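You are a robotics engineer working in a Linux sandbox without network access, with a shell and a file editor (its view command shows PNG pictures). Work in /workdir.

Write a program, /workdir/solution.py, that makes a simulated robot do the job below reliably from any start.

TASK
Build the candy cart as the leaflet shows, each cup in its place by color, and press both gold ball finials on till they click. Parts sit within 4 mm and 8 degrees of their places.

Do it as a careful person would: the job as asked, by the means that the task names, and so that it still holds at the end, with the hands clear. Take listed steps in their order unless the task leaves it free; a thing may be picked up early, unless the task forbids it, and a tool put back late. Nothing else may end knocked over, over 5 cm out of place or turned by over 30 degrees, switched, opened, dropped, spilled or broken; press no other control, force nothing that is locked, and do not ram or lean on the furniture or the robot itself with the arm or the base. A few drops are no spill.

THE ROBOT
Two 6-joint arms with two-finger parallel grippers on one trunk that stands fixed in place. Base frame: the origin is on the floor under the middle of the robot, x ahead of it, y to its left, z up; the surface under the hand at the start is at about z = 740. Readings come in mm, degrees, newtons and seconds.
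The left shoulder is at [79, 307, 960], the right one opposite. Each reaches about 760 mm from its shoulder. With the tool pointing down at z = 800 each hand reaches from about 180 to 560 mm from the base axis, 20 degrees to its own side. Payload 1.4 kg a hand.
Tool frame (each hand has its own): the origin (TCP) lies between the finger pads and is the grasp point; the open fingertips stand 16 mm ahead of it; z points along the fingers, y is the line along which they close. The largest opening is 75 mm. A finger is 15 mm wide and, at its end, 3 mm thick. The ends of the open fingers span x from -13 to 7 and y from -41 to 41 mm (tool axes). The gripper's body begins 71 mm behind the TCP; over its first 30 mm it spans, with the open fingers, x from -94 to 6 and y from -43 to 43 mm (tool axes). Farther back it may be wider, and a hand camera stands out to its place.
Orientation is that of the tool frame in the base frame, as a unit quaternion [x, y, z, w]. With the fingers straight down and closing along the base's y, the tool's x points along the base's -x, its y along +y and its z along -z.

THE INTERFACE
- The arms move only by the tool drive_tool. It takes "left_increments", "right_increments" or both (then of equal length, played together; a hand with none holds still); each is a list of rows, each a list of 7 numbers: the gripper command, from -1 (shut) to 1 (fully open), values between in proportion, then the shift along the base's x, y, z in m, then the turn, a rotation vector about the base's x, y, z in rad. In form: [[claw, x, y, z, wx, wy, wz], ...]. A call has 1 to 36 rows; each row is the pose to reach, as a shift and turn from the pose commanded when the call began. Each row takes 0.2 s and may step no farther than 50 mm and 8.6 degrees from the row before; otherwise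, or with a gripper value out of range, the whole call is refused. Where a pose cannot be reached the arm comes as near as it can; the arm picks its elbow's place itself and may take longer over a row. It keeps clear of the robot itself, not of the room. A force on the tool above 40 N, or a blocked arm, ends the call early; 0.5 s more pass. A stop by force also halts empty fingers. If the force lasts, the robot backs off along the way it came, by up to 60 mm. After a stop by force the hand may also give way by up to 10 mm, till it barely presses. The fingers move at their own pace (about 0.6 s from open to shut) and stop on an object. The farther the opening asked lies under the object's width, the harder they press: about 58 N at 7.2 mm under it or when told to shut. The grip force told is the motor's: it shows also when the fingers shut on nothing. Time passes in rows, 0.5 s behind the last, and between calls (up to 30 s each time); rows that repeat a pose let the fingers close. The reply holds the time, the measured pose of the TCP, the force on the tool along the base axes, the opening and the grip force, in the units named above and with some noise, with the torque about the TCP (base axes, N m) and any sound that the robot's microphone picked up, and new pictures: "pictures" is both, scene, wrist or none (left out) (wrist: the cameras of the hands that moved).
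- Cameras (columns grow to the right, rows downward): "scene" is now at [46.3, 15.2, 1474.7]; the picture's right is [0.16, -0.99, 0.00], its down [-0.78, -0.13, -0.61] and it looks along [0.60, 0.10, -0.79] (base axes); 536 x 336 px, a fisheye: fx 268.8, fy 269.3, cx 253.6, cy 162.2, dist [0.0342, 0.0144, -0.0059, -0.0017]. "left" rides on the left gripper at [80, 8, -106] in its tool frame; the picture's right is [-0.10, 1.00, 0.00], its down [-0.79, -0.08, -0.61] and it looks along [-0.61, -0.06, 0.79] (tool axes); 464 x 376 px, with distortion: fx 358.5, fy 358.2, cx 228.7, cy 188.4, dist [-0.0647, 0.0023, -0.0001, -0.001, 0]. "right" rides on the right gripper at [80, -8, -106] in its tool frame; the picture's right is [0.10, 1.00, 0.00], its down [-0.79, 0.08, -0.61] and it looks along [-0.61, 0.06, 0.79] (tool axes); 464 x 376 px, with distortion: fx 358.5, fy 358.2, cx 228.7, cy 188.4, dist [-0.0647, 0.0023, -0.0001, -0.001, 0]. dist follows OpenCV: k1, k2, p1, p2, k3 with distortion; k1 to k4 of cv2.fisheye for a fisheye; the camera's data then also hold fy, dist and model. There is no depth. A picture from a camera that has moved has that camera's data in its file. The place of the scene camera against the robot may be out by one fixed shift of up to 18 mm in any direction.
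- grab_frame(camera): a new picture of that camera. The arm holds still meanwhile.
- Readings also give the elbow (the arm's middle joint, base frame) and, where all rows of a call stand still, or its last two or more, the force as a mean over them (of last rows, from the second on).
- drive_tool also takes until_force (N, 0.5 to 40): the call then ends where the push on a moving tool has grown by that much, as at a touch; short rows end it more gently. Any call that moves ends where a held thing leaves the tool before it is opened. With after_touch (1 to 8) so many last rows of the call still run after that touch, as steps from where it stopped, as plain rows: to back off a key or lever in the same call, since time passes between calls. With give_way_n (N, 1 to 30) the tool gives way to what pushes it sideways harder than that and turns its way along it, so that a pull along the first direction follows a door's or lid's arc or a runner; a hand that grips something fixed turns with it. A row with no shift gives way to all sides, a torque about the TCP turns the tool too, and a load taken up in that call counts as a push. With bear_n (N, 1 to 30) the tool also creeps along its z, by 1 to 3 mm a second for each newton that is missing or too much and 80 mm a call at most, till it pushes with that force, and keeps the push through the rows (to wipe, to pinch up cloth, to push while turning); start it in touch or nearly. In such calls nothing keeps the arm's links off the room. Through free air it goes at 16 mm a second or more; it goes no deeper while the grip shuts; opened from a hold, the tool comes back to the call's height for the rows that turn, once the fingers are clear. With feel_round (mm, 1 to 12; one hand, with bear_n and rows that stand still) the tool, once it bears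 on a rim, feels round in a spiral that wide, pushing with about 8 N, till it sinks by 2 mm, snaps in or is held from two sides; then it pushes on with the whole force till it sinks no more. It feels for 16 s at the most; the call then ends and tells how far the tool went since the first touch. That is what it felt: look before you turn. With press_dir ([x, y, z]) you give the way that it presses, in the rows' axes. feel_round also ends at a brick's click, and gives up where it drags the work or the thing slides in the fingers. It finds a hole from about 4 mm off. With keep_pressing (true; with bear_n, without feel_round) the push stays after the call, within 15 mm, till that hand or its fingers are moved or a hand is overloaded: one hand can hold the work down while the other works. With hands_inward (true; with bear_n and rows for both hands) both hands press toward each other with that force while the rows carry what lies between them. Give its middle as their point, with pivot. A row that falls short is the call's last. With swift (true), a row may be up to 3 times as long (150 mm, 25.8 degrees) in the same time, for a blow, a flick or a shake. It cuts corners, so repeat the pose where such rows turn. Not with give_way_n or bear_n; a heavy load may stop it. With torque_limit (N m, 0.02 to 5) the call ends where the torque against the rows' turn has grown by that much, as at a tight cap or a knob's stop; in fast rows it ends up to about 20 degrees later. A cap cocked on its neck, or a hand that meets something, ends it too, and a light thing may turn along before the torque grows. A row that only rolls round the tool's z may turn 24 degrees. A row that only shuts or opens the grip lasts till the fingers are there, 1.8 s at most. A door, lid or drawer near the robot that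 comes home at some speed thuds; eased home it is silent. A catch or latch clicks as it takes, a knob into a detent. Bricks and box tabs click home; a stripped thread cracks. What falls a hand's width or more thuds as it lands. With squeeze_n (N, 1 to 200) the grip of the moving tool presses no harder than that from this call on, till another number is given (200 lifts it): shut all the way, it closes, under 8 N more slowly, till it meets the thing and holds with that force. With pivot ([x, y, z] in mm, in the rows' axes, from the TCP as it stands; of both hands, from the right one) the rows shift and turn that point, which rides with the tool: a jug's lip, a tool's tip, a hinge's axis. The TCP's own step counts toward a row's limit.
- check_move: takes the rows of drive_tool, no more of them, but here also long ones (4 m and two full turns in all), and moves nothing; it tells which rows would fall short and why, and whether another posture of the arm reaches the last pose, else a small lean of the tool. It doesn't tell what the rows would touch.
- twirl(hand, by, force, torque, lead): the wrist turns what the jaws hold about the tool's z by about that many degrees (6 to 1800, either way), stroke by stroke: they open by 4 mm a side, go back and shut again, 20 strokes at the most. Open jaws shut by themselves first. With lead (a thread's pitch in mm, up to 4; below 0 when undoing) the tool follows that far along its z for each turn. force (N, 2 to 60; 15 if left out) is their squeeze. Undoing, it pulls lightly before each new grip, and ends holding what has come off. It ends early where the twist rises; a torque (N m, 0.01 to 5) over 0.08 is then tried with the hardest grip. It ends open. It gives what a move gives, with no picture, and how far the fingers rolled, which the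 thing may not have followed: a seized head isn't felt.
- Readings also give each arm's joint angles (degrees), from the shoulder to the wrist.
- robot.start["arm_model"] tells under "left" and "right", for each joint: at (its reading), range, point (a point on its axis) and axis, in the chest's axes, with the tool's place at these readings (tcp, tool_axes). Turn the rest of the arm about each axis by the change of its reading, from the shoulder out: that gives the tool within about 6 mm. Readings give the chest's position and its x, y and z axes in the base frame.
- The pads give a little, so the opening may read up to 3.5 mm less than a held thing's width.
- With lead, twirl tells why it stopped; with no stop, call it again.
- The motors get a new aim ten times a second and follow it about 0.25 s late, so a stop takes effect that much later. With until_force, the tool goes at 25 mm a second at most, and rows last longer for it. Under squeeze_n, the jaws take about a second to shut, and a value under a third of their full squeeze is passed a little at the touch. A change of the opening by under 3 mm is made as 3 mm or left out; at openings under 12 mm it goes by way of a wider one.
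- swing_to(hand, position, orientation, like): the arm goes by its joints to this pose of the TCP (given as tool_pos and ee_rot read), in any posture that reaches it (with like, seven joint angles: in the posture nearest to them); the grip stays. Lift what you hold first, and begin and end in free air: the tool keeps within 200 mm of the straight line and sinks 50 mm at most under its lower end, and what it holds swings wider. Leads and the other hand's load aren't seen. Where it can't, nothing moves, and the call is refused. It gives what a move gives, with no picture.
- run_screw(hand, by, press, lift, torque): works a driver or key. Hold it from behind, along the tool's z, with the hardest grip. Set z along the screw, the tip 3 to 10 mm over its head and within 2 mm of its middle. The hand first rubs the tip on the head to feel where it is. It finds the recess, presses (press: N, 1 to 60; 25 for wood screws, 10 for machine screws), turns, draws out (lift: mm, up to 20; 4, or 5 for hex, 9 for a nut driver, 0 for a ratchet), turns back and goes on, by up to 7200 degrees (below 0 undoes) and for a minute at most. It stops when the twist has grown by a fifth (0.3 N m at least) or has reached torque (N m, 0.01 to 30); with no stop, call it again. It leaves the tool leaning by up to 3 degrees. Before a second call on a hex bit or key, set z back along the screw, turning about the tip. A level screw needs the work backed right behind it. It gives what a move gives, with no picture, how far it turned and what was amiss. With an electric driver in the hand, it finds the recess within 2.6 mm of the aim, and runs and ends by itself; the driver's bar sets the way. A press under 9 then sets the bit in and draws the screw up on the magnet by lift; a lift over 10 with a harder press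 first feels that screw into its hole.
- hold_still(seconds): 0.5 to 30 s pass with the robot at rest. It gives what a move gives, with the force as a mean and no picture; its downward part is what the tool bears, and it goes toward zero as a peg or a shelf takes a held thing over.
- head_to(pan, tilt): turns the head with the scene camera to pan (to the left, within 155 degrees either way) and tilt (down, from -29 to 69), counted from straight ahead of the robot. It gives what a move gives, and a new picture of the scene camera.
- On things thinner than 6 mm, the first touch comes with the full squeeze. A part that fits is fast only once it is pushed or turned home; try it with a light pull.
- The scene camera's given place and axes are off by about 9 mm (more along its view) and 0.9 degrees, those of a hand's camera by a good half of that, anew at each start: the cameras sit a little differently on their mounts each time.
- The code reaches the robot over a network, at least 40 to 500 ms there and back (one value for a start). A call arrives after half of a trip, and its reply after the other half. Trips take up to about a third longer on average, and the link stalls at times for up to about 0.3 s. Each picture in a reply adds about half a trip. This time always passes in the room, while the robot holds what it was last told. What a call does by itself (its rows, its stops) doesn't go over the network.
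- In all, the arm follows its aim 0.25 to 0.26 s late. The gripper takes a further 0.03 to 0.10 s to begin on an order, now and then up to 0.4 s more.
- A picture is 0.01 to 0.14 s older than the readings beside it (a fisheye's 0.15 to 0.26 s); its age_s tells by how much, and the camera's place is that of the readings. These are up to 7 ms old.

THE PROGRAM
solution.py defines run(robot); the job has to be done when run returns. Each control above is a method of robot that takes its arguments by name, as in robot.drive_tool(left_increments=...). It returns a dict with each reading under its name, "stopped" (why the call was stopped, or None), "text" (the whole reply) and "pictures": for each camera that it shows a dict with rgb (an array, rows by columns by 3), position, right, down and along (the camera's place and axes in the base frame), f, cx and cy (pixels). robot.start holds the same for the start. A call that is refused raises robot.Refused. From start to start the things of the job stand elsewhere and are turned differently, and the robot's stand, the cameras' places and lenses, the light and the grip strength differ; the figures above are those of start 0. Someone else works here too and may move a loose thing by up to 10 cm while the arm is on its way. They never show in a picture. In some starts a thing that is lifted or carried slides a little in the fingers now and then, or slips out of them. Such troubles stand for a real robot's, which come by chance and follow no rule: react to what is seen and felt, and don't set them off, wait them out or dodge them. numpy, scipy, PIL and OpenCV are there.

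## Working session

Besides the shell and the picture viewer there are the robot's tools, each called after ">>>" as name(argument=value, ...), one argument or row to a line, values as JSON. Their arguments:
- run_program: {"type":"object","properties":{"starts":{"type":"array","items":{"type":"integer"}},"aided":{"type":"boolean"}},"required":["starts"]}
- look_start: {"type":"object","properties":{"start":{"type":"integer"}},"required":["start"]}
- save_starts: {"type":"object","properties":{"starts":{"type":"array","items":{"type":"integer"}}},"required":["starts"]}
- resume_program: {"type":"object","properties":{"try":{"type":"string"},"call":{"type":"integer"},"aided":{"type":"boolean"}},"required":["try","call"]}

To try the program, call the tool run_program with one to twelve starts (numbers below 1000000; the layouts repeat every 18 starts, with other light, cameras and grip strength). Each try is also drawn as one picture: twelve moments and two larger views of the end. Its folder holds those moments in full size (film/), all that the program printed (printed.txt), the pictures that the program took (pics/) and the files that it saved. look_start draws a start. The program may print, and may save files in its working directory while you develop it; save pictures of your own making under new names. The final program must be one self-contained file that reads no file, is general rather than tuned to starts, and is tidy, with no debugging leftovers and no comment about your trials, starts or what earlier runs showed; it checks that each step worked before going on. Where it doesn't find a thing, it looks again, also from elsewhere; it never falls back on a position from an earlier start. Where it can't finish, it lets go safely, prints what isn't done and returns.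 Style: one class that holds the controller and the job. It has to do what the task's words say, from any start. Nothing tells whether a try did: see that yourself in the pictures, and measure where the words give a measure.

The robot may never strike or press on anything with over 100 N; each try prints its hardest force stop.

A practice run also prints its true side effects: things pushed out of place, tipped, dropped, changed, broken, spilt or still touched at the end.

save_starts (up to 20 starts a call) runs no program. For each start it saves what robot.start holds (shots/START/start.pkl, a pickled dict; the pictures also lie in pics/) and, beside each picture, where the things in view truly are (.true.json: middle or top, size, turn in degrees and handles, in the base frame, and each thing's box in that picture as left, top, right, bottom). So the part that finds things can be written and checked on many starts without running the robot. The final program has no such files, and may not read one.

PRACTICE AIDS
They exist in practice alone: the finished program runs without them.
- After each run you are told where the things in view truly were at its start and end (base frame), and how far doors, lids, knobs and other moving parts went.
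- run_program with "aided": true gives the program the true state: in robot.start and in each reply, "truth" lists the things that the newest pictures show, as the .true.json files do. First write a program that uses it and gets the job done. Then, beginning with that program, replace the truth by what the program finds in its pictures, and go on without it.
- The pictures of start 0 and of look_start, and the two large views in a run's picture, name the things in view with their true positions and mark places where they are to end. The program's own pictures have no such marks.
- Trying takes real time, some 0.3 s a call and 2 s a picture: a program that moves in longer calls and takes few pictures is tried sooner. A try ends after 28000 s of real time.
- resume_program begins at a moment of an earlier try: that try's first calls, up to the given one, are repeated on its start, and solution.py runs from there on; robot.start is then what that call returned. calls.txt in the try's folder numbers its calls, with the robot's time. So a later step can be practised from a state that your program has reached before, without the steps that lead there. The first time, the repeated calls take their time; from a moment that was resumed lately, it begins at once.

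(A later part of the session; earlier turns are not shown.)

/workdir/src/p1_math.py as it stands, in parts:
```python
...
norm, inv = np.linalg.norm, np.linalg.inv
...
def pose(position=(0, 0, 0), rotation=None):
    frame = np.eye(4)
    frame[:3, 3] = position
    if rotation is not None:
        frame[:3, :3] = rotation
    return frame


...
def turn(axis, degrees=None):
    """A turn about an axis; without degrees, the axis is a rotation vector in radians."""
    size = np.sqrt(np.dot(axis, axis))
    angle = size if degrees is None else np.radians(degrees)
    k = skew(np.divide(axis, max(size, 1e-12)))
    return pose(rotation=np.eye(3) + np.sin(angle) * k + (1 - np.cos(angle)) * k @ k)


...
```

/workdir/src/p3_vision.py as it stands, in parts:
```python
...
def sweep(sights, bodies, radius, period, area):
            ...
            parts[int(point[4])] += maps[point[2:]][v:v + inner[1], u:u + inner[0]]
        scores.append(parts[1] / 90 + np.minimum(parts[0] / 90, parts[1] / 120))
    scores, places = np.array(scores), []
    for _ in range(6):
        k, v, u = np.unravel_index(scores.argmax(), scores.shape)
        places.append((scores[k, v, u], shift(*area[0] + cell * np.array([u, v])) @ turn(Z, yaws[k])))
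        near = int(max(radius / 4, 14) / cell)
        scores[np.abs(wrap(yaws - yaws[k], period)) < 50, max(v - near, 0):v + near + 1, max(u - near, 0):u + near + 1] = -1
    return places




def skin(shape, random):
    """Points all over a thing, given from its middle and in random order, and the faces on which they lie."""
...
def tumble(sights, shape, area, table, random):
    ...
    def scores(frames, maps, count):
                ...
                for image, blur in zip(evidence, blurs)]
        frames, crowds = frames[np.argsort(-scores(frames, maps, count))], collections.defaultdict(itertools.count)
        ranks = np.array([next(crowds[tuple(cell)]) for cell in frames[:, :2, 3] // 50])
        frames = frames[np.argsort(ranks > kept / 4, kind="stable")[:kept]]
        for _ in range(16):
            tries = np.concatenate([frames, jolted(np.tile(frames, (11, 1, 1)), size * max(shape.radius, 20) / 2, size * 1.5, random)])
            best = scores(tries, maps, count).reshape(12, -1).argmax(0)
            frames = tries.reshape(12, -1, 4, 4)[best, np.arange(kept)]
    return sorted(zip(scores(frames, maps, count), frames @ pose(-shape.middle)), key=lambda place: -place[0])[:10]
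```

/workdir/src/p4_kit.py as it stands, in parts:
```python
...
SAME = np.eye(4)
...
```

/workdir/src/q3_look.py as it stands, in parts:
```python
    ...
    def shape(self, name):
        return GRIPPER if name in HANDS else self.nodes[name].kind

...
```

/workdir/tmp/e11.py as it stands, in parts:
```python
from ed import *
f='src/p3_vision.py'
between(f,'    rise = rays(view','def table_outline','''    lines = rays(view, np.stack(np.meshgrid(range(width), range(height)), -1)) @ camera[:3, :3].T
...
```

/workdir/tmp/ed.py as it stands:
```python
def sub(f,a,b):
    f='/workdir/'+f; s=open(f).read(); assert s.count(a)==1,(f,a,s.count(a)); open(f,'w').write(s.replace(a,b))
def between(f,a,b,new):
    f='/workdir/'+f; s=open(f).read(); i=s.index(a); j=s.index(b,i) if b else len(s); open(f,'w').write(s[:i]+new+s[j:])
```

```bash
cd /workdir; cat src/q5_hand.py src/q6_job.py
```

```text
    # ------------------------------------------------------------ taking and leaving

    def expect(self, condition, trouble):
        if not condition:
            raise RuntimeError(trouble)

    def spot(self, hand, name):
        """Looks at a thing that the hand is about to take."""
        if not self.look(hand, name)[0]:
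            self.lost[name] = self.where(name)
        self.expect(name not in self.lost, f"the {name} isn't where it was")
        self.expect(not self.recheck(), f"something near the {name} has moved")
        return self.where(name)

    def take(self, way, lift=LIFT * Z):
        """Grips a thing and lifts it free, or takes it over from the other hand."""
        hand, name, grip, node = way.hand, way.name, way.grip, self.nodes[way.name]
        giver = self.ways.get(node.parent)
        if way.blocker:
            self.take(self.best_way(way.blocker, self.where(way.blocker), LIFT * Z, self.layout(), [OTHER[hand]]))
        if not giver:
            self.make_room(hand)
        self.set_fingers(hand, grip.width + WIDE)
        self.go(hand, self.where(name) @ way.hold @ shift(z=-grip.depth - HOVER))
        self.loosen(name, self.flat_doubt(self.where(name), 0.5, 0.3))
        tool = self.spot(hand, name) @ way.hold
        self.glide(hand, tool @ shift(z=-grip.depth - 3), 6)
        self.nudge(hand, tool @ shift(z=-grip.depth - 3), (0, 0, 8), tool[:3, 2], 1.2)
        tool = self.spot(hand, name) @ way.hold
        self.glide(hand, tool, 4, 0)
        self.nudge(hand, tool, (0, 0, 8), tool[:3, 2], 0.7)
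        if grip.sink:
            self.glide(hand, tool @ shift(z=grip.sink + 0.5), 2, 0)
        self.set_fingers(hand, 0, node.kind.squeeze)
        if not self.holds(way):
            self.lost[name] = self.where(name)
            self.draw_back(way, WIDE)
        self.expect(name not in self.lost, f"the fingers missed the {name}")
        self.ways[hand], way.upright = way, self.where(name)[2, 2] > 0.97
        if giver:
            way.origin = giver.origin
            self.leave(giver, hand)
        else:
            way.origin = seat(self.where(name, node.parent), 11 if node.parent else 0, base=node.parent, span=1)
            self.hand_to(name, hand)
            self.loosen(name, spread(0.7, 1))
            self.glide(hand, pose(lift) @ self.where(hand), 5)
        self.check_hold(way)
        self.centre(way)
        self.look(hand, name)

    def holds(self, way):
        return max(way.grip.width - 4, 0.7) < self.arms[way.hand].width < way.grip.width + 2

    def check_hold(self, way):
        self.expect(self.holds(way), f"the {way.name} slipped out of the fingers")

    def centre(self, way):
        """Takes in that the fingers hold a thing between them, and flat if it has flat faces."""
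        step = step_between(SAME, self.where(way.name, way.hand) @ way.hold)
        flat = self.nodes[way.name].kind.flat and not way.grip.sink
        frame = moved(SAME, step * [1, 0, 1, 1 - flat, 1, 1 - flat]) @ inv(way.hold)
        noise = spread((50, 0.15, 50), (0.3, 30, 0.3) if flat else 30)
        self.correct(way.name, way.hand, frame, adjoint(way.hold) @ noise @ adjoint(way.hold).T)

    def aim(self, way, place, out=0.0, aside=SAME):
        """The tool frame that holds a thing so far out of its seat."""
        return self.where(place.base) @ pose(out * place.way) @ place.frame @ aside @ way.turned @ self.where(way.hand, way.name)

    def swing(self, way, place, start, size, phase):
        """Bears the thing lightly on what is before it, and swings it ever wider, so that it drops in as it passes the mouth."""
        goals, hand = [], way.hand
        for part in np.linspace(0, 1, 33):
            across, along = size * min(0.3 + 1.5 * part, 1) * np.sin([8 * np.pi * part, 5 * np.pi * part + phase])
            aside = shift(0.5 * along, across) @ turn(Z, along * 8 / place.span)
            if len(self.nodes[way.name].kind.turns) > 2:
                angle, radius = (1260 * part, 1.2 * size * part) if phase % 2 else (270 * part, across)
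                aside = pose(carry(aligning(Z, place.way) @ turn(Z, angle + 57 * phase), radius * X))
            goals.append(self.aim(way, place, start - min(12 * part, 2.5), aside))
        push = -1.3 * self.where(place.base)[:3, :3] @ place.way
        self.glide(hand, goals, 10, 0, self.strain(hand, self.where(way.name, hand)[:3, 3], push))

    def advance(self, way, place, out):
        """Moves the thing straight on to so far out of its seat, and tells how far out its hindmost end has stayed."""
        self.glide(way.hand, self.aim(way, place, min(out, self.offset(way.name, place)[0] - 0.5)), 2.5, 0)
        if not place.way[2] or len(way.cameras) > 1:
            self.review(way, place, 3)
        slant = place.span * abs(place.way @ self.where(way.name, place.base)[:3, :3] @ place.length)
        return self.offset(way.name, place)[0] + slant * (place.span > 20)

    def nearest_turn(self, name, place):
        """Of the turns that leave a thing unchanged, the one that brings it nearest to its seat's frame."""
        turns = self.nodes[name].kind.turns
        return turns[np.einsum("kij,ij->k", (self.where(name, place.base) @ turns)[:, :3, :3], place.frame[:3, :3]).argmax()]

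    def offset(self, name, place):
        """How far a thing is out of its seat along its way in and across it, and by how many degrees it is turned."""
        frame = self.where(name, place.base) @ self.nearest_turn(name, place)
        miss, twist = frame[:3, 3] - place.frame[:3, 3], np.degrees(turn_vector(inv(place.frame) @ frame))
        return miss @ place.way, norm(np.cross(miss, place.way)), norm(twist * self.nodes[name].kind.shows)

    def anchor(self, name, place):
        """Takes in that a thing has gone into its seat, which leaves it little play."""
        noise = spread(0.5 + 1.5 * np.abs(place.way), 2 + 90 * (1 - self.nodes[name].kind.shows))
        if self.nodes[name].parent in HANDS:
            self.loosen(name, self.leeway(name) / 16)
        self.correct(name, place.base, place.frame @ inv(self.nearest_turn(name, place)), noise)

    def review(self, way, place, slide):
        """Looks at the thing in the hand and at its base, after a touch that may have moved either."""
        self.check_hold(way)
        self.loosen("deck", self.flat_doubt(self.where("deck"), slide, slide / 2))
        self.loosen(way.name, spread(0.3, 0.5))
        for name, doubt in SWAY.items():
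            self.loosen(name, doubt * (name in self.seats))
        self.centre(way)
        for camera in way.cameras:
            self.look(camera, place.base, way.name)
        if way.name == "canopy" and place.base == "deck":
            a, b = sorted((carry(self.where(name, "deck"), (0, 0, 124)) for name in NAMES["upright"]), key=lambda dowel: dowel[0])
            place.frame = shift(*(a + b)[:2] / 2, place.frame[2, 3]) @ aligning(X, (b - a) * [1, 1, 0])
        return self.offset(way.name, place)

    def view_from_side(self, hand, frame, side=0):
        """Takes the hand to where it looks at a frame across its x axis, if it can; from the robot's left if `side` is 1."""
        def cost(view):
            across = np.cos(np.radians(view[1] - heading(frame)))
            return view[0] + 2 * across ** 2 + 2 * view[2][2, 2] ** 2 + side * np.sin(np.radians(view[1]))

        for _, _, tool in sorted(self.viewpoints(hand, frame[:3, 3], (250, 290, 330), (10, 20, 30, 45)), key=cost)[:3]:
            with contextlib.suppress(RuntimeError):
                self.go(hand, tool)
                return True
        return False

    def watch(self, way, place, side):
        """Brings the free hand to where it sees the seat from the side."""
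        hand, mouth = OTHER[way.hand], self.where(place.base) @ place.frame
        if not self.load(hand):
            self.set_fingers(hand, 75)
            if self.view_from_side(hand, mouth @ shift(z=-30 * (way.name == "canopy")), side):
                way.cameras = [way.hand, hand]

    def line_up(self, way, place):
        """Holds the thing just before the mouth of its seat."""
        hand, out = way.hand, self.where(place.base)[:3, :3] @ place.way
        self.glide(hand, self.aim(way, place, place.depth + 3), 4)
        for _ in range(2):
            far = self.review(way, place, 0.5)[1] > 2
            self.nudge(hand, self.aim(way, place, place.depth + 2.2), self.where(way.name, hand)[:3, 3], out, place.play, place.span)
            if not far:
                break

    def push_home(self, way, place):
        """Pushes a thing into its seat, and jiggles it where it catches. Tells whether it went in to the end."""
        if any(self.advance(way, place, max(place.depth - deep, -2)) > place.depth - enough for deep, enough in ((4, 1.2), (9, 3))):
            return False
        if way.name in NAMES["ball"]:
            return self.review(way, place, 1.5)[1] < 3.5 and self.press(way, place)
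        for size in (0, 0, 1.5, 1.5):
            out = self.offset(way.name, place)[0]
            if out > 1.2:
                if size:
                    self.swing(way, place, out, size, 0)
                self.advance(way, place, -2)
        out, aside, _ = self.review(way, place, 1.5)
        return out < 2.2 and aside < 3.5

    def insert(self, way, place):
        """Brings the thing in the hand into its seat. If it doesn't go in at once, the other hand's camera helps."""
        hand, name, place = way.hand, way.name, copy.copy(place)
        self.go(hand, self.aim(way, place, place.depth + 10))
        self.loosen(name, self.leeway(name) / 16)
        self.review(way, place, 0.5)
        if self.recheck():
            self.go(hand, self.aim(way, place, place.depth + 10))
        for attempt, size in enumerate(SWINGS):
            if attempt in (0 if name == "canopy" else 2, 6, 9):
                self.watch(way, place, {6: -2, 9: 2}.get(attempt, 0))
                self.review(way, place, 0.5)
            self.line_up(way, place)
            if size:
                self.swing(way, place, place.depth + 1.5, size, attempt)
            if self.push_home(way, place):
                return self.anchor(name, place)
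            back = place.depth + 4 - self.offset(name, place)[0]
            self.glide(hand, pose(back * self.where(place.base)[:3, :3] @ place.way) @ self.where(hand), 4, 0)
        self.expect(False, f"the {name} won't go in")

    def press(self, way, place):
        """Presses the thing in the hand straight down, harder and harder, till it clicks.
        A command far beyond the tool counts as a blocked arm if a call ends there, so the hardest pushes ease off within their call."""
        hand, arm, self.heard = way.hand, self.arms[way.hand], ""
        point, start, rest = self.where(way.name, hand)[:3, 3], self.where(hand), arm.posture + arm.sag
        for force in range(3, 40, 3):
            slopes = self.slopes(hand, point)
            aim = rest - np.degrees(force * slopes[2] / STIFFNESS)
            rows = [*np.linspace(arm.aim, aim, 9)[1:], aim]
            if gap(*chain(arm.mounts, [aim, arm.posture])[:, 6])[0] > 85:
                rows += [aim, *np.linspace(aim, arm.aim, 7)[1:]]
            halted, now = self.send(hand, rows)["halted"], self.where(hand)
            if any(sound in self.heard for sound in ("snap", "click")):
                self.clicked.add(way.name)
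            if halted or way.name in self.clicked or force > 5 and self.offset(way.name, place)[0] > 5.5:
                break
            miss = np.r_[(carry(start, point) - carry(now, point)) * [1, 1, 0], turn_vector(start @ inv(now))]
            rest = rest + 0.6 * np.degrees(np.linalg.solve(slopes, miss))
        self.send(hand, np.linspace(arm.aim, arm.posture + arm.sag, 6)[1:])
        return way.name in self.clicked

    def draw_back(self, way, play):
        self.set_fingers(way.hand, way.grip.width + play)
        self.glide(way.hand, self.where(way.hand) @ shift(z=-way.grip.depth - HOVER), 5, 0)

    def leave(self, way, base):
        """Lets go of a thing, and draws the hand back."""
        self.follow(way.hand, [self.arms[way.hand].posture], learn=0)
        self.hand_to(way.name, base)
        del self.ways[way.hand]
        self.draw_back(way, LOOSE)
        self.loosen("deck", self.flat_doubt(self.where("deck"), 1, 0.5))
        self.loosen(way.name, spread(1, (1.5, 13 if "wheel" in way.name else 1.5, 1.5)))

    def put(self, way, place):
        """Leaves the thing in the hand in a seat or on the table, and looks whether it stays there."""
        hand, name = way.hand, way.name
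        self.make_room(hand)
        if place.base:
            self.insert(way, place)
        else:
            self.go(hand, self.aim(way, place, LIFT))
            self.check_hold(way)
            self.look(hand, name)
            self.glide(hand, self.aim(way, place, -1.5), 3, 0)
        self.leave(way, place.base)
        if not place.base:
            self.lay(name, place.frame @ way.turned, 3, 2)
        if not any([self.look(camera, *filter(None, (place.base, name)))[-1] for camera in way.cameras]):
            self.lost[name] = self.where(name)

    def make_room(self, hand):
        other = OTHER[hand]
        if gap(self.where(other), self.stance(other, *PARK))[0] > 30:
            self.park(other)

    # ------------------------------------------------------------ the steps

    def sits(self, name, place):
        out, aside, turned = self.offset(name, place)
        return self.nodes[name].parent == place.base and abs(out) < 3 and aside < 4.5 and turned < 7

    def next_seats(self):
        """The first step of the leaflet that isn't done: its kind of part, the parts left, and their seats."""
        for part, seats in LEAFLET.items():
            for name, (k, place) in itertools.product(NAMES[part], enumerate(seats)):
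                if name not in self.seats and name not in self.lost and self.sits(name, place) and (part != "ball" or name in self.clicked):
                    self.seats[name] = k
            names = [name for name in NAMES[part] if name not in self.seats]
            if names:
                return part, names, [place for k, place in enumerate(seats) if k not in map(self.seats.get, NAMES[part])]
        return None, [], []

    def fit_part(self, name, place):
        self.nodes[name].kind = KINDS[name.split()[0]]
        way = self.way_to(name, place, self.layout())
        if np.isfinite(way.cost):
            started = self.nodes[name].parent == place.base and self.offset(name, place)[1] < 5
            self.take(way, self.where(place.base)[:3, :3] @ place.out if started else LIFT * Z)
        elif self.move_nearer(name, place):
            return
        else:
            way = self.juggle(name, place)
        self.put(way, place)
        self.expect(name in self.lost or self.sits(name, place), f"the {name} doesn't sit right")

    def free_spots(self, name):
        """Places on free parts of the table for a thing that is turned as it is now."""
        frame, shape = self.where(name), self.nodes[name].kind
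        spots = self.random.uniform((220, -360, 0), (520, 360, 0), (1500, 3))
        rims = spots[:, None] + at_height(np.vstack([ring(part * (shape.radius + 15), count=12) for part in (0, 0.5, 1)]), TABLE + 10)
        room = np.minimum(clearance(rims, 0, self.blocks(self.layout(), name)[1:]), inland(self.table, rims) - 20)
        centred = pose(-carry(frame, shape.middle) * [1, 1, 0] + (TABLE - carry(frame, shape.mesh.points)[:, 2].min()) * Z) @ frame
        return [seat(pose(spot) @ turn(Z, self.random.uniform(0, 360)) @ centred, 0, base=None) for spot in spots[room > 12][:200]]

    def move_nearer(self, name, place):
        """Sets a part down where an arm can take it to its seat, or a pin at least to a hole. Tells whether that was possible."""
        layout, plans, pin = self.layout(), [], name in NAMES["pin"]
        if all(np.isinf(costs).all() for costs in self.takes(name, layout)[0].values()):
            return False
        lies = self.nodes[name].parent is None and not (pin and layout[name][2, 2] > 0.9)
        for spot in PIN_HOLES * pin + self.free_spots(name) * lies:
            if sum(cost < DETOUR for cost, _, _ in plans) < 5:
                onward = self.way_to(name, place, {**layout, name: layout.get(spot.base, SAME) @ spot.frame}).cost
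                way = self.way_to(name, spot, layout) if np.isfinite(onward) else SimpleNamespace(cost=np.inf)
                plans.append((way.cost + onward, way, spot))
        cost, way, spot = min(plans, key=lambda plan: plan[0], default=(np.inf, None, None))
        if np.isinf(cost):
            return pin and lies and place.base == "deck" and self.move_nearer(name, PIN_HOLES[0])
        self.take(way)
        self.put(way, spot)
        return True

    def juggle(self, name, place):
        """Takes a part in any grip that it allows, and passes it from hand to hand till one can fit it. Returns that hand's way."""
        shape = self.nodes[name].kind = KINDS[name.split()[0]].awkward
        direct = {hand: self.leaves(hand, name, place).min(1) for hand in HANDS}
        onward = {hand: np.minimum(direct[hand], [2 * DETOUR + grip.cost for grip in shape.grips]) for hand in HANDS}
        costs, blocker = self.takes(name, self.layout())
        ways = [self.make_way(hand, name, costs[hand], number, blocker) for hand in HANDS for number in range(len(shape.grips))]
        ways.sort(key=lambda way: way.cost + min(direct[way.hand][way.number], DETOUR) + 2 * self.random.random())
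        best, least = None, np.inf
        for way in ways[:10] if np.isfinite([cost.min() for cost in direct.values()]).any() and not blocker else ():
            cost = way.cost + direct[way.hand][way.number]
            if way.cost + DETOUR + 3 < min(cost, least):
                cost = min(cost, way.cost + DETOUR + self.meeting(way, way.hold, onward[OTHER[way.hand]])[0].cost)
            if cost < least:
                best, least = way, cost
        self.expect(best, f"no arm can fit the {name}")
        self.take(best)
        for _ in range(4):
            if self.suits(best, place):
                return best
            way, offer = self.meeting(best, self.where(best.hand, name), onward[OTHER[best.hand]])
            self.expect(np.isfinite(way.cost), f"the {name} can't be handed over")
            self.make_room(best.hand)
            self.go(best.hand, offer)
            self.look(best.hand, name)
            self.take(way)
            best = way
        self.expect(False, f"no grip suits the {name}")

    def move_deck(self):
        """Stands the bare deck where the arms can reach all its seats."""
        site = self.choose_site()
        if site is not None:
            way = self.best_way("deck", site, LIFT * Z, self.layout())
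            self.expect(np.isfinite(way.cost), "no arm can move the deck")
            self.take(way)
            self.put(way, seat(site, 0, base=None))
        self.sited = True

    def set_down(self, way):
        """Puts the thing in a hand back, or else on a free part of the table."""
        way.cameras, spots = [way.hand], [way.origin] * (self.troubles < 4) + self.free_spots(way.name)[:40]
        spot = next((spot for spot in spots if self.suits(way, spot)), None)
        self.expect(spot, f"there is no room to set the {way.name} down")
        self.put(way, spot)

    def tidy_up(self):
        """Sets down what the hands still hold, and searches for what is lost."""
        for hand, way in list(self.ways.items()):
            self.set_fingers(hand, 0, self.nodes[way.name].kind.squeeze)
            if not self.holds(way):
                self.lost[way.name] = self.where(way.name)
                self.lay(way.name, AWAY)
                del self.ways[hand]
                self.set_fingers(hand, 75)
        for way in list(self.ways.values())[::-1]:
            self.set_down(way)
        for name in list(self.lost):
            self.search(name)

    def inspect(self):
        """Looks at the finished cart from its sides, and tells whether a part has to be fitted again."""
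        verdicts = {name: [] for name in self.seats}
        for side, hand in enumerate(HANDS):
            self.make_room(hand)
            self.set_fingers(hand, 75)
            if self.view_from_side(hand, self.where("deck") @ shift(z=50), 1 - 2 * side):
                self.look(hand, "deck")
                for name in self.shown(self.latest):
                    verdicts.get(name, []).append(name not in self.doubted)
        self.lost.update({name: self.where(name) for name, seen in verdicts.items() if seen and not any(seen)})
        self.tidy_up()
        self.seats = {name: k for name, k in self.seats.items() if self.sits(name, LEAFLET[name.split()[0]][k])}
        return self.next_seats()[0] is not None

    def step(self):
        """Does the next thing that is to be done, and tells whether there was one."""
        if "deck" not in self.nodes:
            self.survey()
        self.tidy_up()
        part, names, seats = self.next_seats()
        if not self.sited:
            self.move_deck()
        elif part:
            self.fit_part(*self.pairing(names, seats, self.layout())[1][0])
        else:
            return self.inspect()
        return True

    def build(self):
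        """Works till the cart stands or the troubles don't end; then frees the hands, and tells what is left."""
        most = 0
        while self.troubles < 10:
            try:
                if not self.step():
                    break
                self.next_seats()
            except (RuntimeError, self.robot.Refused) as trouble:
                print(trouble)
            self.troubles = 0 if len(self.seats) > most else self.troubles + 1
            most = max(most, len(self.seats))
        for hand in sorted(HANDS, key=lambda hand: hand not in self.ways) * 2:
            with contextlib.suppress(RuntimeError, self.robot.Refused):
                if hand in self.ways:
                    self.set_down(self.ways[hand])
                self.park(hand)
        left = [name for names in NAMES.values() for name in names if name not in self.seats]
        print("Not fitted: " + ", ".join(left) if left else "The cart is built.")
```

```bash
cd /workdir/tmp; cat x_dev.py build.py rep.py t.py; cat cfg.json
```

```text
import pickle, json, os, time, traceback
np.set_printoptions(precision=1, suppress=True, linewidth=200)
CFG = json.load(open('/workdir/tmp/cfg.json'))
class Stop(Exception): pass
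class Proxy:
    def __init__(s, robot, n=0): s.r = robot; s.n = n; s.start = robot.start; s.Refused = robot.Refused; s.last = robot.start; s.t = 0
    def __getattr__(s, k):
        f = getattr(s.r, k)
        def g(**kw):
            r = f(**kw); s.n += 1; s.last = r; s.t = r.get('t', s.t)
            odd = {x: r[x] for x in r if 'sound' in x or 'heard' in x or 'reach' in x}
            if r.get('stopped') or odd or 'click' in r['text'] or 'thud' in r['text']: s.log('!!', r.get('stopped'), odd, [l for l in r['text'].splitlines() if 'click' in l or 'thud' in l])
            return r
        return g
    def log(s, *a):
        with open('dbg.txt', 'a') as f: print(f'[{s.n}]', *a, file=f)
class Dev(CartBuilder):
    def save(s, tag):
        d = {k: v for k, v in s.__dict__.items() if k not in ('robot', 'nodes', 'latest')}
        d['nodes'] = {n: SimpleNamespace(**{**x.__dict__, 'kind': bool(x.kind)}) for n, x in s.nodes.items()}
        pickle.dump(d, open(f'{tag}.pkl', 'wb'))
    def mark(s, what): s.robot.log('==', what, f't={s.robot.t:.0f}'); s.save(f'ck{s.robot.n}')
    def restore(s, path):
        s.__dict__.update(pickle.load(open(path, 'rb')))
        for n, x in s.nodes.items(): x.kind = KINDS[n.split()[0]] if x.kind else None
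    def snap(s, camera):
        v = super().snap(camera); n = s.robot.n
        pickle.dump(s.robot.last, open(f'pic{n}.pkl', 'wb')); s.save(f'pre{n}'); return v
    def look(s, camera, *names):
        s.notes = []; s.named = names; r = super().look(camera, *names); s.robot.log(' look', camera[0], ' '.join(s.notes)); s.notes = None; s.save(f'post{s.robot.n}'); return r
    def match(s, view, name, slack=0.0):
        r = super().match(view, name, slack)
        if getattr(s, 'notes', None) is not None and (name in s.named or r.count >= 20 and (merit(r) < r.needed or r.strain > 20)):
            s.notes.append(f'{name}:{r.score:.2f}/{r.count}/{r.strain:.0f}/{norm(step_between(s.where(name, view.camera), r.frame)[:3]):.1f}')
        return r
    def rel(s, name, place): return np.r_[s.where(name, place.base)[:3, 3] - place.frame[:3, 3], s.offset(name, place)[2]]
    def swing(s, way, place, start, size, phase):
        r0 = s.rel(way.name, place); super().swing(way, place, start, size, phase); s.robot.log('  swing', way.name, size, phase, r0, '->', s.rel(way.name, place))
    def advance(s, way, place, out):
        r0 = s.rel(way.name, place); r = super().advance(way, place, out); s.robot.log('  adv', f'{out:.1f}', r0, '->', s.rel(way.name, place), f'{r:.1f}'); return r
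    def press(s, way, place):
        n = s.robot.n; c = softness(s.mounts(way.hand), s.arms[way.hand].posture)[0]; r0 = s.rel(way.name, place); r = super().press(way, place)
        s.robot.log('  press', r, f'F{3 * (s.robot.n - n - 1)} soft {c:.1f}', r0, '->', s.rel(way.name, place)); return r
    def meeting(s, way, hold, onward):
        t = time.process_time(); w, offer = super().meeting(way, hold, onward)
        s.robot.log('  meet', way.hand, way.number, f'{way.cost:.1f} -> {w.cost:.1f}', getattr(w, 'number', None), None if offer is None else (offer[:3, 3], offer[:3, 2]), f'{time.process_time() - t:.0f}s'); return w, offer
    def line_up(s, way, place): s.tries += 1; super().line_up(way, place)
    def watch(s, way, place, side): super().watch(way, place, side); T = s.where(OTHER[way.hand]); s.robot.log('  watch', way.cameras, T[:3, 3], T[:3, 2])
    def find(s, name, views, *a):
        old = s.where(name); r = super().find(name, views, *a); T = s.where(name)
        if old[2, 3] < 4000 or not r or s.sited: s.robot.log('!! find' if gap(old, T)[0] > 10 or not r else '  find', name, len(views), r, old[:3, 3], '->', T[:3, 3], T[:3, 2])
        return r
    def take(s, way, *a):
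        T = s.where(way.name) @ way.hold; s.tries = 0
        s.robot.log(' take', way.name, way.hand, f'#{way.number} w{way.grip.width} cost {way.cost:.1f} tilt {np.degrees(np.arccos(-T[2, 2])):.0f} at', T[:3, 3]); super().take(way, *a)
        s.robot.log('  held', s.arms[way.hand].width, step_between(SAME, s.where(way.name, way.hand) @ way.hold) * [1, 1, 1, 57.3, 57.3, 57.3])
    def insert(s, way, place):
        super().insert(way, place); s.robot.log('  in hand', step_between(SAME, s.where(way.name, way.hand) @ way.hold) * [1, 1, 1, 57.3, 57.3, 57.3])
    def put(s, way, place): super().put(way, place); s.robot.log('** put', way.name, way.hand[0], place.base, f'x{s.tries}', s.rel(way.name, place))
    def step(s):
        part = s.next_seats()[0] if 'deck' in s.nodes else 'survey'; s.mark(f'step {part}')
        if part == CFG.get('stop', 0): raise Stop
        try: return super().step()
        except RuntimeError as e: s.robot.log('!! TROUBLE', e); raise
def run(robot):
    t = time.time()
    if robot.start.get('t', 9) < 1 and len(robot.start['pictures']) == 3: b = Dev(Proxy(robot)); b.resumed = False
    else: b = Dev.__new__(Dev); b.robot = Proxy(robot, CFG['call']); b.restore(f"/workdir/runs/{CFG['try']}/ck{CFG['call']}.pkl"); b.resumed = True
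    try:
        if b.resumed and CFG.get('exec'): exec(CFG['exec'], globals(), {'b': b})
        b.build()
    except Stop: pass
    except Exception: b.robot.log('!!', traceback.format_exc()[-700:])
    b.mark('end'); b.robot.log('** real', round(time.time() - t), 'cpu', round(time.process_time()))
import glob,sys
src=''.join(open(f).read() for f in sorted(glob.glob('/workdir/src/[pq]*_*.py')))
if len(sys.argv)>1: src+='\n\n'+open(sys.argv[1]).read()
compile(src,'solution.py','exec')
open('/workdir/solution.py','w').write(src); print(len(src.splitlines()),'lines')
import sys,glob,re
for d in sorted(glob.glob(f'/workdir/runs/{sys.argv[1]}*')):
    if len(sys.argv)>2 and d.split('start')[-1] not in sys.argv[2:]: continue
    try: L=open(d+'/dbg.txt').read().splitlines()
    except: continue
    out=[]; seen={}
    for l in L:
        if '** put' in l:
            m=re.search(r'put (\w+) ?\d? (\w) (\w+) x(\d+) \[(.*)\]',l); v=[float(x) for x in m[5].split()]
            out.append(f"{m[1][:3]}{'' if m[3] in('deck','canopy') else '>'+m[3][:2]}{m[4] if m[4] not in '01' else ''}"+(f"({' '.join(m[5].split())})" if (max(map(abs,v[:3]))>2 or v[3]>4) and m[3]!='None' else ''))
        elif '!!' in l:
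            l=re.sub(r'\s+',' ',l).replace('!! ','').replace('; the commanded pose is now the measured one','').replace(' {} []','')
            if ('click' in l or 'snap' in l) and 'None' in l: out.append('click'); continue
            key=re.sub(r'\d+','',l); seen[key]=seen.get(key,0)+1
            if seen[key]<=2: out.append('\n   '+l[:170]+'\n  ')
        elif '** real' in l: out.append(l.split('**')[1])
    print(d.split('/')[-1],re.sub(r'\n\s+\n','\n',' '.join(out)))
from fall import *
for run in sys.argv[1:]:
    ns=sorted(int(f.split('pic')[-1][:-4]) for f in glob.glob(rundir(run)+'/pic*.pkl'))[:12]
    ck=sorted(int(f.split('ck')[-1][:-4]) for f in glob.glob(rundir(run)+'/ck*.pkl')); ck=[c for c in ck if c>=ns[-1]][0]
    _,vs=views_of(run,ns); out=[]
    for name in ['wheel 1','rail 2','upright 1','board','handle','teal','pin 1','ball 2','canopy','deck']:
        b=belief(f'{rundir(run)}/ck{ck}.pkl'); F=b.where(name); t=time.time()
        cnt=[b.match(v,name).count if b.in_view(v,name) else 0 for v in b.recall(vs[1:])]
        use=[vs[0]]+[vs[1+k] for k in np.argsort(cnt)[::-1][:3]]; r0=b.rate(name,use)[0]
        b.lay(name,AWAY); sh=b.nodes[name].kind; rests=sh.rests; sh.rests=[]
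        ok=b.find(name,use,around(shift(40,-30)@F),0.38,True); sh.rests=rests
        G=b.where(name); g=min((gap(F,G@T) for T in sh.turns),key=lambda g:g[1])
        out.append(f"{name[:4]} {r0:.2f} "+(f"{norm(carry(F,sh.middle)-carry(G,sh.middle)):.0f}mm/{g[1]:.0f}d" if ok else 'NO')+f' {time.time()-t:.0f}s')
    print(run,'; '.join(out),flush=True)
{}
```

```bash
cd /workdir/tmp; python3 rep.py 027; python3 rep.py 028; ls ../runs | tail -20; ls ../runs/028_start22 | grep -v -E '^(pic|pre|post|ck)[0-9]'
```

```text
027_start19 dec>No whe whe pin pin han tea ora pur rai rai3 upr3(-0.3 -3.1 -1.1 1.) upr2(-0.1 -2.5 -0.7 0.7) can click bal click 
   [555] stopped in row 3 (left hand): the arm was blocked (hand on something outside)
   bal boa  real 1173 cpu 186
027_start20 
   [51] TROUBLE the deck isn't to be seen where it was put
   [53] None {'heard': 'thud, thud'} ['heard: thud, thud']
   [62] find deck 4 False [290. -40. 806.] -> [290. -40. 806.] [0. 0. 1.]
   [86] find deck 14 False [290. -40. 806.] -> [290. -40. 806.] [0. 0. 1.]
   [86] TROUBLE the deck is nowhere to be seen
   [121] TROUBLE the deck is nowhere to be seen
    real 456 cpu 147
027_start21 dec>No whe whe pin 
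   [161] TROUBLE the pin 1 isn't to be seen where it was put
   han tea2 ora pur2 rai rai upr3 upr can2 click 
   [507] stopped in row 3 (right hand): the arm was blocked
   bal 
   [571] stopped in row 3 (right hand): the arm was blocked {'heard': 'snap'} []
   bal3 boa2  real 1214 cpu 176
028_start18 whe 
   [196] TROUBLE the wheel 2 won't go in
   whe>ra11 
   [217] TROUBLE no arm can fit the wheel 2
   [217] TROUBLE no arm can fit the wheel 2
    real 664 cpu 139
028_start22 dec>No whe 
   [79] TROUBLE no arm can fit the wheel 2
   [79] TROUBLE no arm can fit the wheel 2
    real 340 cpu 80
028_start23 dec>No whe whe 
   [233] TROUBLE the pin 1 won't go in
   pin>No10 pin2 
   [393] TROUBLE the pin 2 won't go in
   pin>No10 pin han tea3 ora9 pur rai rai3 upr upr can 
   [819] TROUBLE the right arm has no free way
   bal>No bal>No 
   [878] stopped in row 3 (left hand): the arm was blocked
   [897] stopped in row 3 (left hand): the arm was blocked
   [1036] TROUBLE the ball 1 won't go in
   bal>No10 
   [1260] TROUBLE the ball 1 won't go in
   bal>No10 bal>No10 bal>No10 bal>No10 
   [1896] stopped in row 11 (left hand): the held thing left the tool {'heard': 'thud'} ['heard: thud']
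   [1896] TROUBLE the left arm was held up
    real 4146 cpu 363
028_start24 dec>No whe whe pin pin3 han tea ora2 pur rai2 rai upr3 upr5 
   [526] find rail 1 2 False [448. 5.9 805.4] -> [448. 5.9 805.4] [0. 0. 1.]
   can2 
   [605] stopped in row 3 (right hand): the arm was blocked
   [645] stopped in row 3 (right hand): the arm was blocked
   [750] TROUBLE the ball 1 won't go in
   bal>No10 
   [927] stopped in row 3 (right hand): the arm was blocked {'heard': 'snap'} []
   bal8 
   [955] find rail 2 2 False [415.1 77.3 805.7] -> [415.1 77.3 805.7] [ 0. -0. 1.]
   [955] find upright 1 2 False [352. -3.4 806. ] -> [352. -3.4 806. ] [0. 0. 1.]
   [955] find handle 2 True [311.4 -25.4 818.1] -> [334.1 -38.3 749. ] [-0. 0. 1.]
   [955] TROUBLE a part has come off
   bal>No 
   [962] TROUBLE no arm can fit the handle
   [962] TROUBLE no arm can fit the handle
    real 2484 cpu 425
028_start25 dec>No whe whe pin2 pin 
   [171] find wheel 2 2 False [454.3 103.3 786. ] -> [454.3 103.3 786. ] [ 0. -0. 1.]
   han tea2 ora pur rai3 rai2 upr upr2 can click bal click bal boa  real 1352 cpu 186
028_start29 dec>No whe 
   [89] stopped in row 6 (left hand): the held thing left the tool
   [89] TROUBLE the left arm was held up
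   [100] find wheel 2 4 False [ 0. 0. 5000.] -> [ 0. 0. 5000.] [0. 0. 1.]
   [124] find wheel 2 14 False [ 0. 0. 5000.] -> [ 0. 0. 5000.] [0. 0. 1.]
   [124] TROUBLE the wheel 2 is nowhere to be seen
   [155] TROUBLE the wheel 2 is nowhere to be seen
    real 649 cpu 148
021_start1
022_start1
023_start1
024_start1
025_start1
026_start1
027_start19
027_start20
027_start21
028_start18
028_start22
028_start23
028_start24
028_start25
028_start29
029_start10
030_start10
031_start23
031_start24
031_start31
calls.txt
dbg.txt
film
film.png
pics
printed.txt
solution.py
```

```bash
cd /workdir/tmp; cat fall.py see.py end.py ed.py
```

```text
"""fall.py run name last_ck n1 n2 ... : search for a fallen thing in these pictures"""
from see import *
def views_of(run,ns):
    vs=[]
    for n in ns: b,v=picture(run,n,'pre'); vs.append(v)
    return b,vs
if __name__=='__main__':
    run,name=sys.argv[1],sys.argv[2].replace('_',' '); a,z=map(int,sys.argv[3:5])
    ns=sorted(n for n in (int(f.split('pic')[-1][:-4]) for f in glob.glob(rundir(run)+'/pic*.pkl')) if a<=n<=z)
    b,vs=views_of(run,ns); last=b.lost.get(name); print(ns,last[:3,3])
    T=tumble
    def tumble(*a):
        t=time.time(); r=T(*a); print('tumble',round(time.time()-t,1),[f'{s:.2f}' for s,_ in r]); return r
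    import see,dev; dev.tumble=tumble
    R=b.rate
    def rate(n,v):
        r=R(n,v); F=b.where(n); print(f'  {r[0]:.2f}',F[:3,3].round(),F[:3,1].round(2),F[:3,2].round(2)); return r
    b.rate=rate; t=time.time()
    print(b.find(name,vs,around(last),0.38,True),b.where(name),time.time()-t)
    ims=[overlay(v,b.bodies([name],v.camera),b.scenery(v,[name]),sc=3,crop=70,text=str(n),spacing=4) for n,v in zip(ns,b.recall(vs))]
    grid([cv2.resize(i,None,fx=400/max(i.shape),fy=400/max(i.shape),interpolation=cv2.INTER_AREA) for i in ims[:4]],'/tmp/see.png',4)
"""see.py run n[:name,name][@crop] ... -> /tmp/see.png : pictures of a run with the belief after each drawn in"""
from dev import *
def belief(path):
    b=CartBuilder.__new__(CartBuilder); b.__dict__.update(pickle.load(open(path,'rb')))
    for n,x in b.nodes.items(): x.kind=KINDS[n.split()[0]] if x.kind else None
    return b
def rundir(r): return glob.glob(f'/workdir/runs/{r}*')[0]
def picture(run,n,which='post'):
    d=rundir(run); r=pickle.load(open(f'{d}/pic{n}.pkl','rb')); cam=list(r['pictures'])[0]
    b=belief(f'{d}/{which}{n}.pkl' if os.path.exists(f'{d}/{which}{n}.pkl') else f'{d}/pre{n}.pkl')
    v=make_view(r['pictures'][cam]); v.camera=(cam,'camera'); v.cam=cam; v.postures={h:a.posture for h,a in b.arms.items()}
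    if cam in HANDS: v.valid[int(project(v,carry(b.where(cam,v.camera),SLIDER))[1]):]=False
    return b,v
if __name__=='__main__':
    ims=[]
    for a in sys.argv[2:]:
        a,_,crop=a.partition('@'); n,_,names=a.partition(':')
        b,v=picture(sys.argv[1],int(n)); names=names.replace('_',' ').split(',') if names else b.shown(v)
        if names==['none']: im=np.ascontiguousarray(bright(v.image)[...,::-1]); im=im if v.cam=='scene' else np.ascontiguousarray(im[::-1,::-1])
        else: im=overlay(v,b.bodies(names,v.camera),b.scenery(v,names),sc=3 if crop else 1,crop=int(crop) if crop else None,text=n,spacing=4)
        s=min(1,620/max(im.shape[:2])); ims.append(cv2.resize(im,None,fx=s,fy=s,interpolation=cv2.INTER_AREA))
    grid(ims,'/tmp/see.png',min(len(ims),3 if max(i.shape[1] for i in ims)<500 else 2))
import sys,glob,cv2,numpy as np
ims=[]
for d in sorted(glob.glob(f'/workdir/runs/{sys.argv[1]}*')):
    if len(sys.argv)>2 and d.split('start')[-1] not in sys.argv[2:]: continue
    im=cv2.imread(sorted(glob.glob(d+'/film/*.png'))[-1]); h,w=im.shape[:2]
    ims.append(cv2.resize(im[int(h*.2):int(h*.75),int(w*.3):int(w*.7)],(480,int(480*h*.55/(w*.4))),interpolation=cv2.INTER_CUBIC))
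cv2.imwrite('/tmp/see.png',np.hstack(ims)); print(h,w)
def sub(f,a,b):
    f='/workdir/'+f; s=open(f).read(); assert s.count(a)==1,(f,a,s.count(a)); open(f,'w').write(s.replace(a,b))
def between(f,a,b,new):
    f='/workdir/'+f; s=open(f).read(); i=s.index(a); j=s.index(b,i) if b else len(s); open(f,'w').write(s[:i]+new+s[j:])
```

```bash
cd /workdir/tmp; cat > e12.py <<'EOF'
from ed import *
between('src/p3_vision.py','    return sorted(zip(scores(frames, maps, count), frames @ pose(-shape.middle))',None,'''    flips = np.array([SAME] + [turn(axis, angle) for axis in (X, Y, Z) for angle in (90, 180, 270)])
    frames, places = (frames[:, None] @ flips).reshape(-1, 4, 4), []
    for score, frame in sorted(zip(scores(frames, maps, count), frames @ pose(-shape.middle)), key=lambda place: -place[0]):
        if len(places) < 12 and all(norm((frame @ shape.turns - other) * [20, 20, 20, 1], axis=(1, 2)).min() > 14 for _, other in places):
            places.append((score, frame))
    return places


''')
sub('src/p3_vision.py','''    return places




def skin''','''    return places


def skin''')
EOF
python3 e12.py; python3 build.py x_dev.py; export OMP_NUM_THREADS=1; (python3 t.py 028_start22 > o1.txt 2>&1 &) ; python3 t.py 028_start25 > o2.txt 2>&1; sleep 5; cat o1.txt o2.txt
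```

```text
2224 lines
028_start22 whee 0.63 2mm/0d 4s; rail 0.63 NO 3s; upri 0.63 NO 4s; boar 0.69 2mm/1d 5s; hand 0.53 1mm/1d 4s; teal 0.74 0mm/7d 4s; pin  0.61 1mm/6d 4s; ball 0.80 1mm/10d 5s; cano 0.80 1mm/0d 4s; deck 0.75 0mm/0d 7s
028_start25 whee 0.62 1mm/0d 4s; rail 0.66 2mm/1d 4s; upri 0.65 0mm/0d 5s; boar 0.72 NO 3s; hand 0.48 1mm/1d 4s; teal 0.75 1mm/2d 4s; pin  0.61 1mm/7d 5s; ball 0.73 12mm/65d 5s; cano 0.81 0mm/0d 5s; deck 0.76 0mm/0d 6s
```

>>> run_program(
  starts=[36,38,40,41],
)

```text
start 36: the program ran to its end; ended at 251 s after 116 calls; force stops 0; side effects: none; picture: runs/032_start36/film.png
truly, at the start (base frame, mm): plywood cart deck middle [369.0, 17.0, 784.0], turned -103.0 degrees; pink cart wheel middle [245.0, 357.0, 791.0], turned -90.0 degrees; white scalloped rail middle [305.0, 305.0, 765.0], turned -90.0 degrees; white cart upright middle [430.0, 350.0, 817.0], turned -90.0 degrees; pink cart wheel middle [245.0, 253.0, 791.0], turned -90.0 degrees; white scalloped rail middle [365.0, 305.0, 765.0], turned -90.0 degrees; white cart upright middle [430.0, 260.0, 817.0], turned -90.0 degrees; teal candy cup middle [408.0, -195.0, 757.0], turned -49.0 degrees; orange candy cup middle [380.0, -367.0, 757.0], turned -97.0 degrees; purple candy cup middle [329.0, -220.0, 757.0], turned 15.0 degrees; striped canopy middle [573.0, -253.0, 759.0], turned -75.0 degrees; candy chalkboard middle [235.0, -237.0, 784.0], turned -90.0 degrees; cart handle middle [225.0, 70.0, 761.0], turned 0.0 degrees; gold ball finial middle [246.0, -349.0, 751.0], turned -81.0 degrees; gold ball finial middle [269.0, -411.0, 751.0], turned -25.0 degrees; striped paper balloon middle [430.0, 675.0, 813.0], turned -90.0 degrees
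truly, at the end (base frame, mm): plywood cart deck middle [369.0, 16.0, 784.0], turned -103.0 degrees; pink cart wheel middle [302.0, -23.0, 786.0], turned 77.0 degrees; white scalloped rail middle [305.0, 305.0, 765.0], turned -90.0 degrees; white cart upright middle [430.0, 350.0, 817.0], turned -90.0 degrees; pink cart wheel middle [413.0, -48.0, 786.0], turned -103.0 degrees; white scalloped rail middle [365.0, 305.0, 765.0], turned -90.0 degrees; white cart upright middle [430.0, 260.0, 817.0], turned -90.0 degrees; teal candy cup middle [408.0, -195.0, 757.0], turned -49.0 degrees; orange candy cup middle [380.0, -367.0, 757.0], turned -97.0 degrees; purple candy cup middle [329.0, -220.0, 757.0], turned 15.0 degrees; striped canopy middle [573.0, -253.0, 759.0], turned -75.0 degrees; candy chalkboard middle [235.0, -237.0, 784.0], turned -90.0 degrees; cart handle middle [225.0, 70.0, 761.0], turned 0.0 degrees; gold ball finial middle [246.0, -349.0, 751.0], turned -81.0 degrees; gold ball finial middle [269.0, -411.0, 751.0], turned -25.0 degrees; white bearing disc middle [235.0, -695.0, 744.0], turned -90.0 degrees
no arm can fit the pin 2
no arm can fit the pin 2
no arm can fit the pin 2
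no arm can fit the pin 2
no arm can fit the pin 2
no arm can fit the pin 2
no arm can fit the pin 2
no arm can fit the pin 2
no arm can fit the pin 2
no arm can fit the pin 2
no arm can fit the pin 2
no arm can fit the pin 2
no arm can fit the pin 2
Not fitted: pin 2, handle, teal, orange, purple, rail 1, rail 2, upright 1, upright 2, canopy, ball 1, ball 2, board

start 38: the program ran to its end; ended at 1929 s after 1222 calls; force stops 0; side effects: cart canopy is still touched; picture: runs/032_start38/film.png
truly, at the start (base frame, mm): plywood cart deck middle [651.0, 12.0, 784.0], turned 94.0 degrees; pink cart wheel middle [395.0, 357.0, 791.0], turned -90.0 degrees; white scalloped rail middle [455.0, 305.0, 765.0], turned -90.0 degrees; white cart upright middle [580.0, 350.0, 817.0], turned -90.0 degrees; pink cart wheel middle [395.0, 253.0, 791.0], turned -90.0 degrees; white scalloped rail middle [515.0, 305.0, 765.0], turned -90.0 degrees; white cart upright middle [580.0, 260.0, 817.0], turned -90.0 degrees; teal candy cup middle [427.0, -162.0, 757.0], turned -14.0 degrees; orange candy cup middle [514.0, -409.0, 757.0], turned -120.0 degrees; purple candy cup middle [667.0, -198.0, 757.0], turned 81.0 degrees; striped canopy middle [762.0, -320.0, 759.0], turned -176.0 degrees; candy chalkboard middle [385.0, -237.0, 784.0], turned -90.0 degrees; cart handle middle [375.0, 70.0, 761.0], turned 0.0 degrees; gold ball finial middle [437.0, -305.0, 751.0], turned 79.0 degrees; gold ball finial middle [382.0, -484.0, 751.0], turned 129.0 degrees; white balloon collar middle [430.0, 695.0, 749.0], turned -90.0 degrees
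truly, at the end (base frame, mm): plywood cart deck middle [486.0, -75.0, 784.0], turned -16.0 degrees; pink cart wheel middle [553.0, -35.0, 786.0], turned 164.0 degrees; white scalloped rail middle [519.0, -44.0, 812.0], turned 164.0 degrees; white cart upright middle [600.0, -107.0, 864.0], turned -106.0 degrees; pink cart wheel middle [522.0, -144.0, 786.0], turned 164.0 degrees; white scalloped rail middle [498.0, -119.0, 812.0], turned 164.0 degrees; white cart upright middle [417.0, -55.0, 864.0], turned -106.0 degrees; teal candy cup middle [456.0, -67.0, 817.0], turned 14.0 degrees; orange candy cup middle [507.0, -81.0, 817.0], turned -93.0 degrees; purple candy cup middle [561.0, -96.0, 817.0], turned 59.0 degrees; striped canopy middle [508.0, -89.0, 946.0], turned 165.0 degrees; candy chalkboard middle [385.0, -237.0, 784.0], turned -90.0 degrees; cart handle middle [372.0, -44.0, 818.0], turned -16.0 degrees; gold ball finial middle [437.0, -305.0, 751.0], turned 79.0 degrees; gold ball finial middle [382.0, -484.0, 751.0], turned 129.0 degrees; leaflet middle [865.0, -18.0, 873.0], turned -90.0 degrees
the canopy won't go in
the canopy won't go in
the canopy won't go in
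the canopy won't go in
there is no room to set the canopy down
there is no room to set the canopy down
there is no room to set the canopy down
there is no room to set the canopy down
there is no room to set the canopy down
there is no room to set the canopy down
Not fitted: canopy, ball 1, ball 2, board

start 40: the program ran to its end; ended at 1019 s after 636 calls; force stops 0; side effects: none; picture: runs/032_start40/film.png
truly, at the start (base frame, mm): plywood cart deck middle [500.0, 157.0, 784.0], turned -90.0 degrees; pink cart wheel middle [345.0, 457.0, 791.0], turned -90.0 degrees; gold axle pin middle [598.0, -44.0, 754.0], turned 90.0 degrees; white scalloped rail middle [405.0, 405.0, 765.0], turned -90.0 degrees; white cart upright middle [530.0, 450.0, 817.0], turned -90.0 degrees; pink cart wheel middle [345.0, 353.0, 791.0], turned -90.0 degrees; gold axle pin middle [366.0, 125.0, 754.0], turned -94.0 degrees; white scalloped rail middle [465.0, 405.0, 765.0], turned -90.0 degrees; white cart upright middle [530.0, 360.0, 817.0], turned -90.0 degrees; teal candy cup middle [381.0, -216.0, 757.0], turned 129.0 degrees; orange candy cup middle [394.0, -353.0, 757.0], turned -144.0 degrees; purple candy cup middle [473.0, -27.0, 757.0], turned 33.0 degrees; striped canopy middle [525.0, -199.0, 759.0], turned -92.0 degrees; candy chalkboard middle [335.0, -137.0, 784.0], turned -90.0 degrees; cart handle middle [325.0, 170.0, 761.0], turned 0.0 degrees; gold ball finial middle [292.0, -238.0, 751.0], turned -135.0 degrees
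truly, at the end (base frame, mm): plywood cart deck middle [506.0, 164.0, 784.0], turned -165.0 degrees; pink cart wheel middle [469.0, 95.0, 786.0], turned -165.0 degrees; white scalloped rail middle [494.0, 120.0, 812.0], turned -165.0 degrees; white cart upright middle [575.0, 182.0, 864.0], turned -75.0 degrees; pink cart wheel middle [440.0, 205.0, 786.0], turned 15.0 degrees; gold axle pin middle [437.0, 221.0, 794.0], turned 130.0 degrees; white scalloped rail middle [474.0, 196.0, 812.0], turned -165.0 degrees; white cart upright middle [391.0, 134.0, 864.0], turned -75.0 degrees; teal candy cup middle [535.0, 171.0, 817.0], turned 127.0 degrees; orange candy cup middle [483.0, 158.0, 817.0], turned -152.0 degrees; purple candy cup middle [431.0, 145.0, 817.0], turned 67.0 degrees; striped canopy middle [483.0, 158.0, 920.0], turned -165.0 degrees; candy chalkboard middle [483.0, 158.0, 965.0], turned 14.0 degrees; cart handle middle [619.0, 195.0, 818.0], turned 15.0 degrees; gold ball finial middle [576.0, 182.0, 935.0], turned -121.0 degrees; gold ball finial middle [391.0, 133.0, 935.0], turned -121.0 degrees
The cart is built.

start 41: the program ran to its end; ended at 1288 s after 656 calls; force stops 0; side effects: none; picture: runs/032_start41/film.png
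truly, at the start (base frame, mm): plywood cart deck middle [514.0, 76.0, 784.0], turned 95.0 degrees; pink cart wheel middle [345.0, 357.0, 791.0], turned -90.0 degrees; gold axle pin middle [443.0, -410.0, 754.0], turned -1.0 degrees; white scalloped rail middle [405.0, 305.0, 765.0], turned -90.0 degrees; white cart upright middle [530.0, 350.0, 817.0], turned -90.0 degrees; pink cart wheel middle [345.0, 253.0, 791.0], turned -90.0 degrees; gold axle pin middle [439.0, -108.0, 754.0], turned 94.0 degrees; white scalloped rail middle [465.0, 305.0, 765.0], turned -90.0 degrees; white cart upright middle [530.0, 260.0, 817.0], turned -90.0 degrees; teal candy cup middle [400.0, -207.0, 757.0], turned 79.0 degrees; orange candy cup middle [451.0, -287.0, 757.0], turned 16.0 degrees; purple candy cup middle [491.0, -194.0, 757.0], turned 1.0 degrees; striped canopy middle [590.0, -282.0, 759.0], turned 90.0 degrees; candy chalkboard middle [335.0, -237.0, 784.0], turned -90.0 degrees; cart handle middle [325.0, 70.0, 761.0], turned 0.0 degrees; gold ball finial middle [302.0, -321.0, 751.0], turned -78.0 degrees
truly, at the end (base frame, mm): plywood cart deck middle [486.0, -13.0, 784.0], turned 136.0 degrees; pink cart wheel middle [488.0, 65.0, 786.0], turned 135.0 degrees; white scalloped rail middle [442.0, -25.0, 812.0], turned 136.0 degrees; white cart upright middle [537.0, -63.0, 864.0], turned -135.0 degrees; pink cart wheel middle [408.0, -16.0, 786.0], turned -45.0 degrees; gold axle pin middle [499.0, 76.0, 794.0], turned -60.0 degrees; white scalloped rail middle [496.0, 31.0, 812.0], turned 136.0 degrees; white cart upright middle [402.0, 70.0, 864.0], turned -135.0 degrees; teal candy cup middle [508.0, -34.0, 817.0], turned 115.0 degrees; orange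 candy cup middle [468.0, 3.0, 817.0], turned -31.0 degrees; purple candy cup middle [430.0, 42.0, 817.0], turned 91.0 degrees; striped canopy middle [470.0, 3.0, 920.0], turned 136.0 degrees; candy chalkboard middle [469.0, 3.0, 965.0], turned -45.0 degrees; cart handle middle [569.0, -95.0, 818.0], turned -44.0 degrees; gold ball finial middle [402.0, 70.0, 935.0], turned -108.0 degrees; gold ball finial middle [537.0, -63.0, 935.0], turned 1.0 degrees
The cart is built.
```

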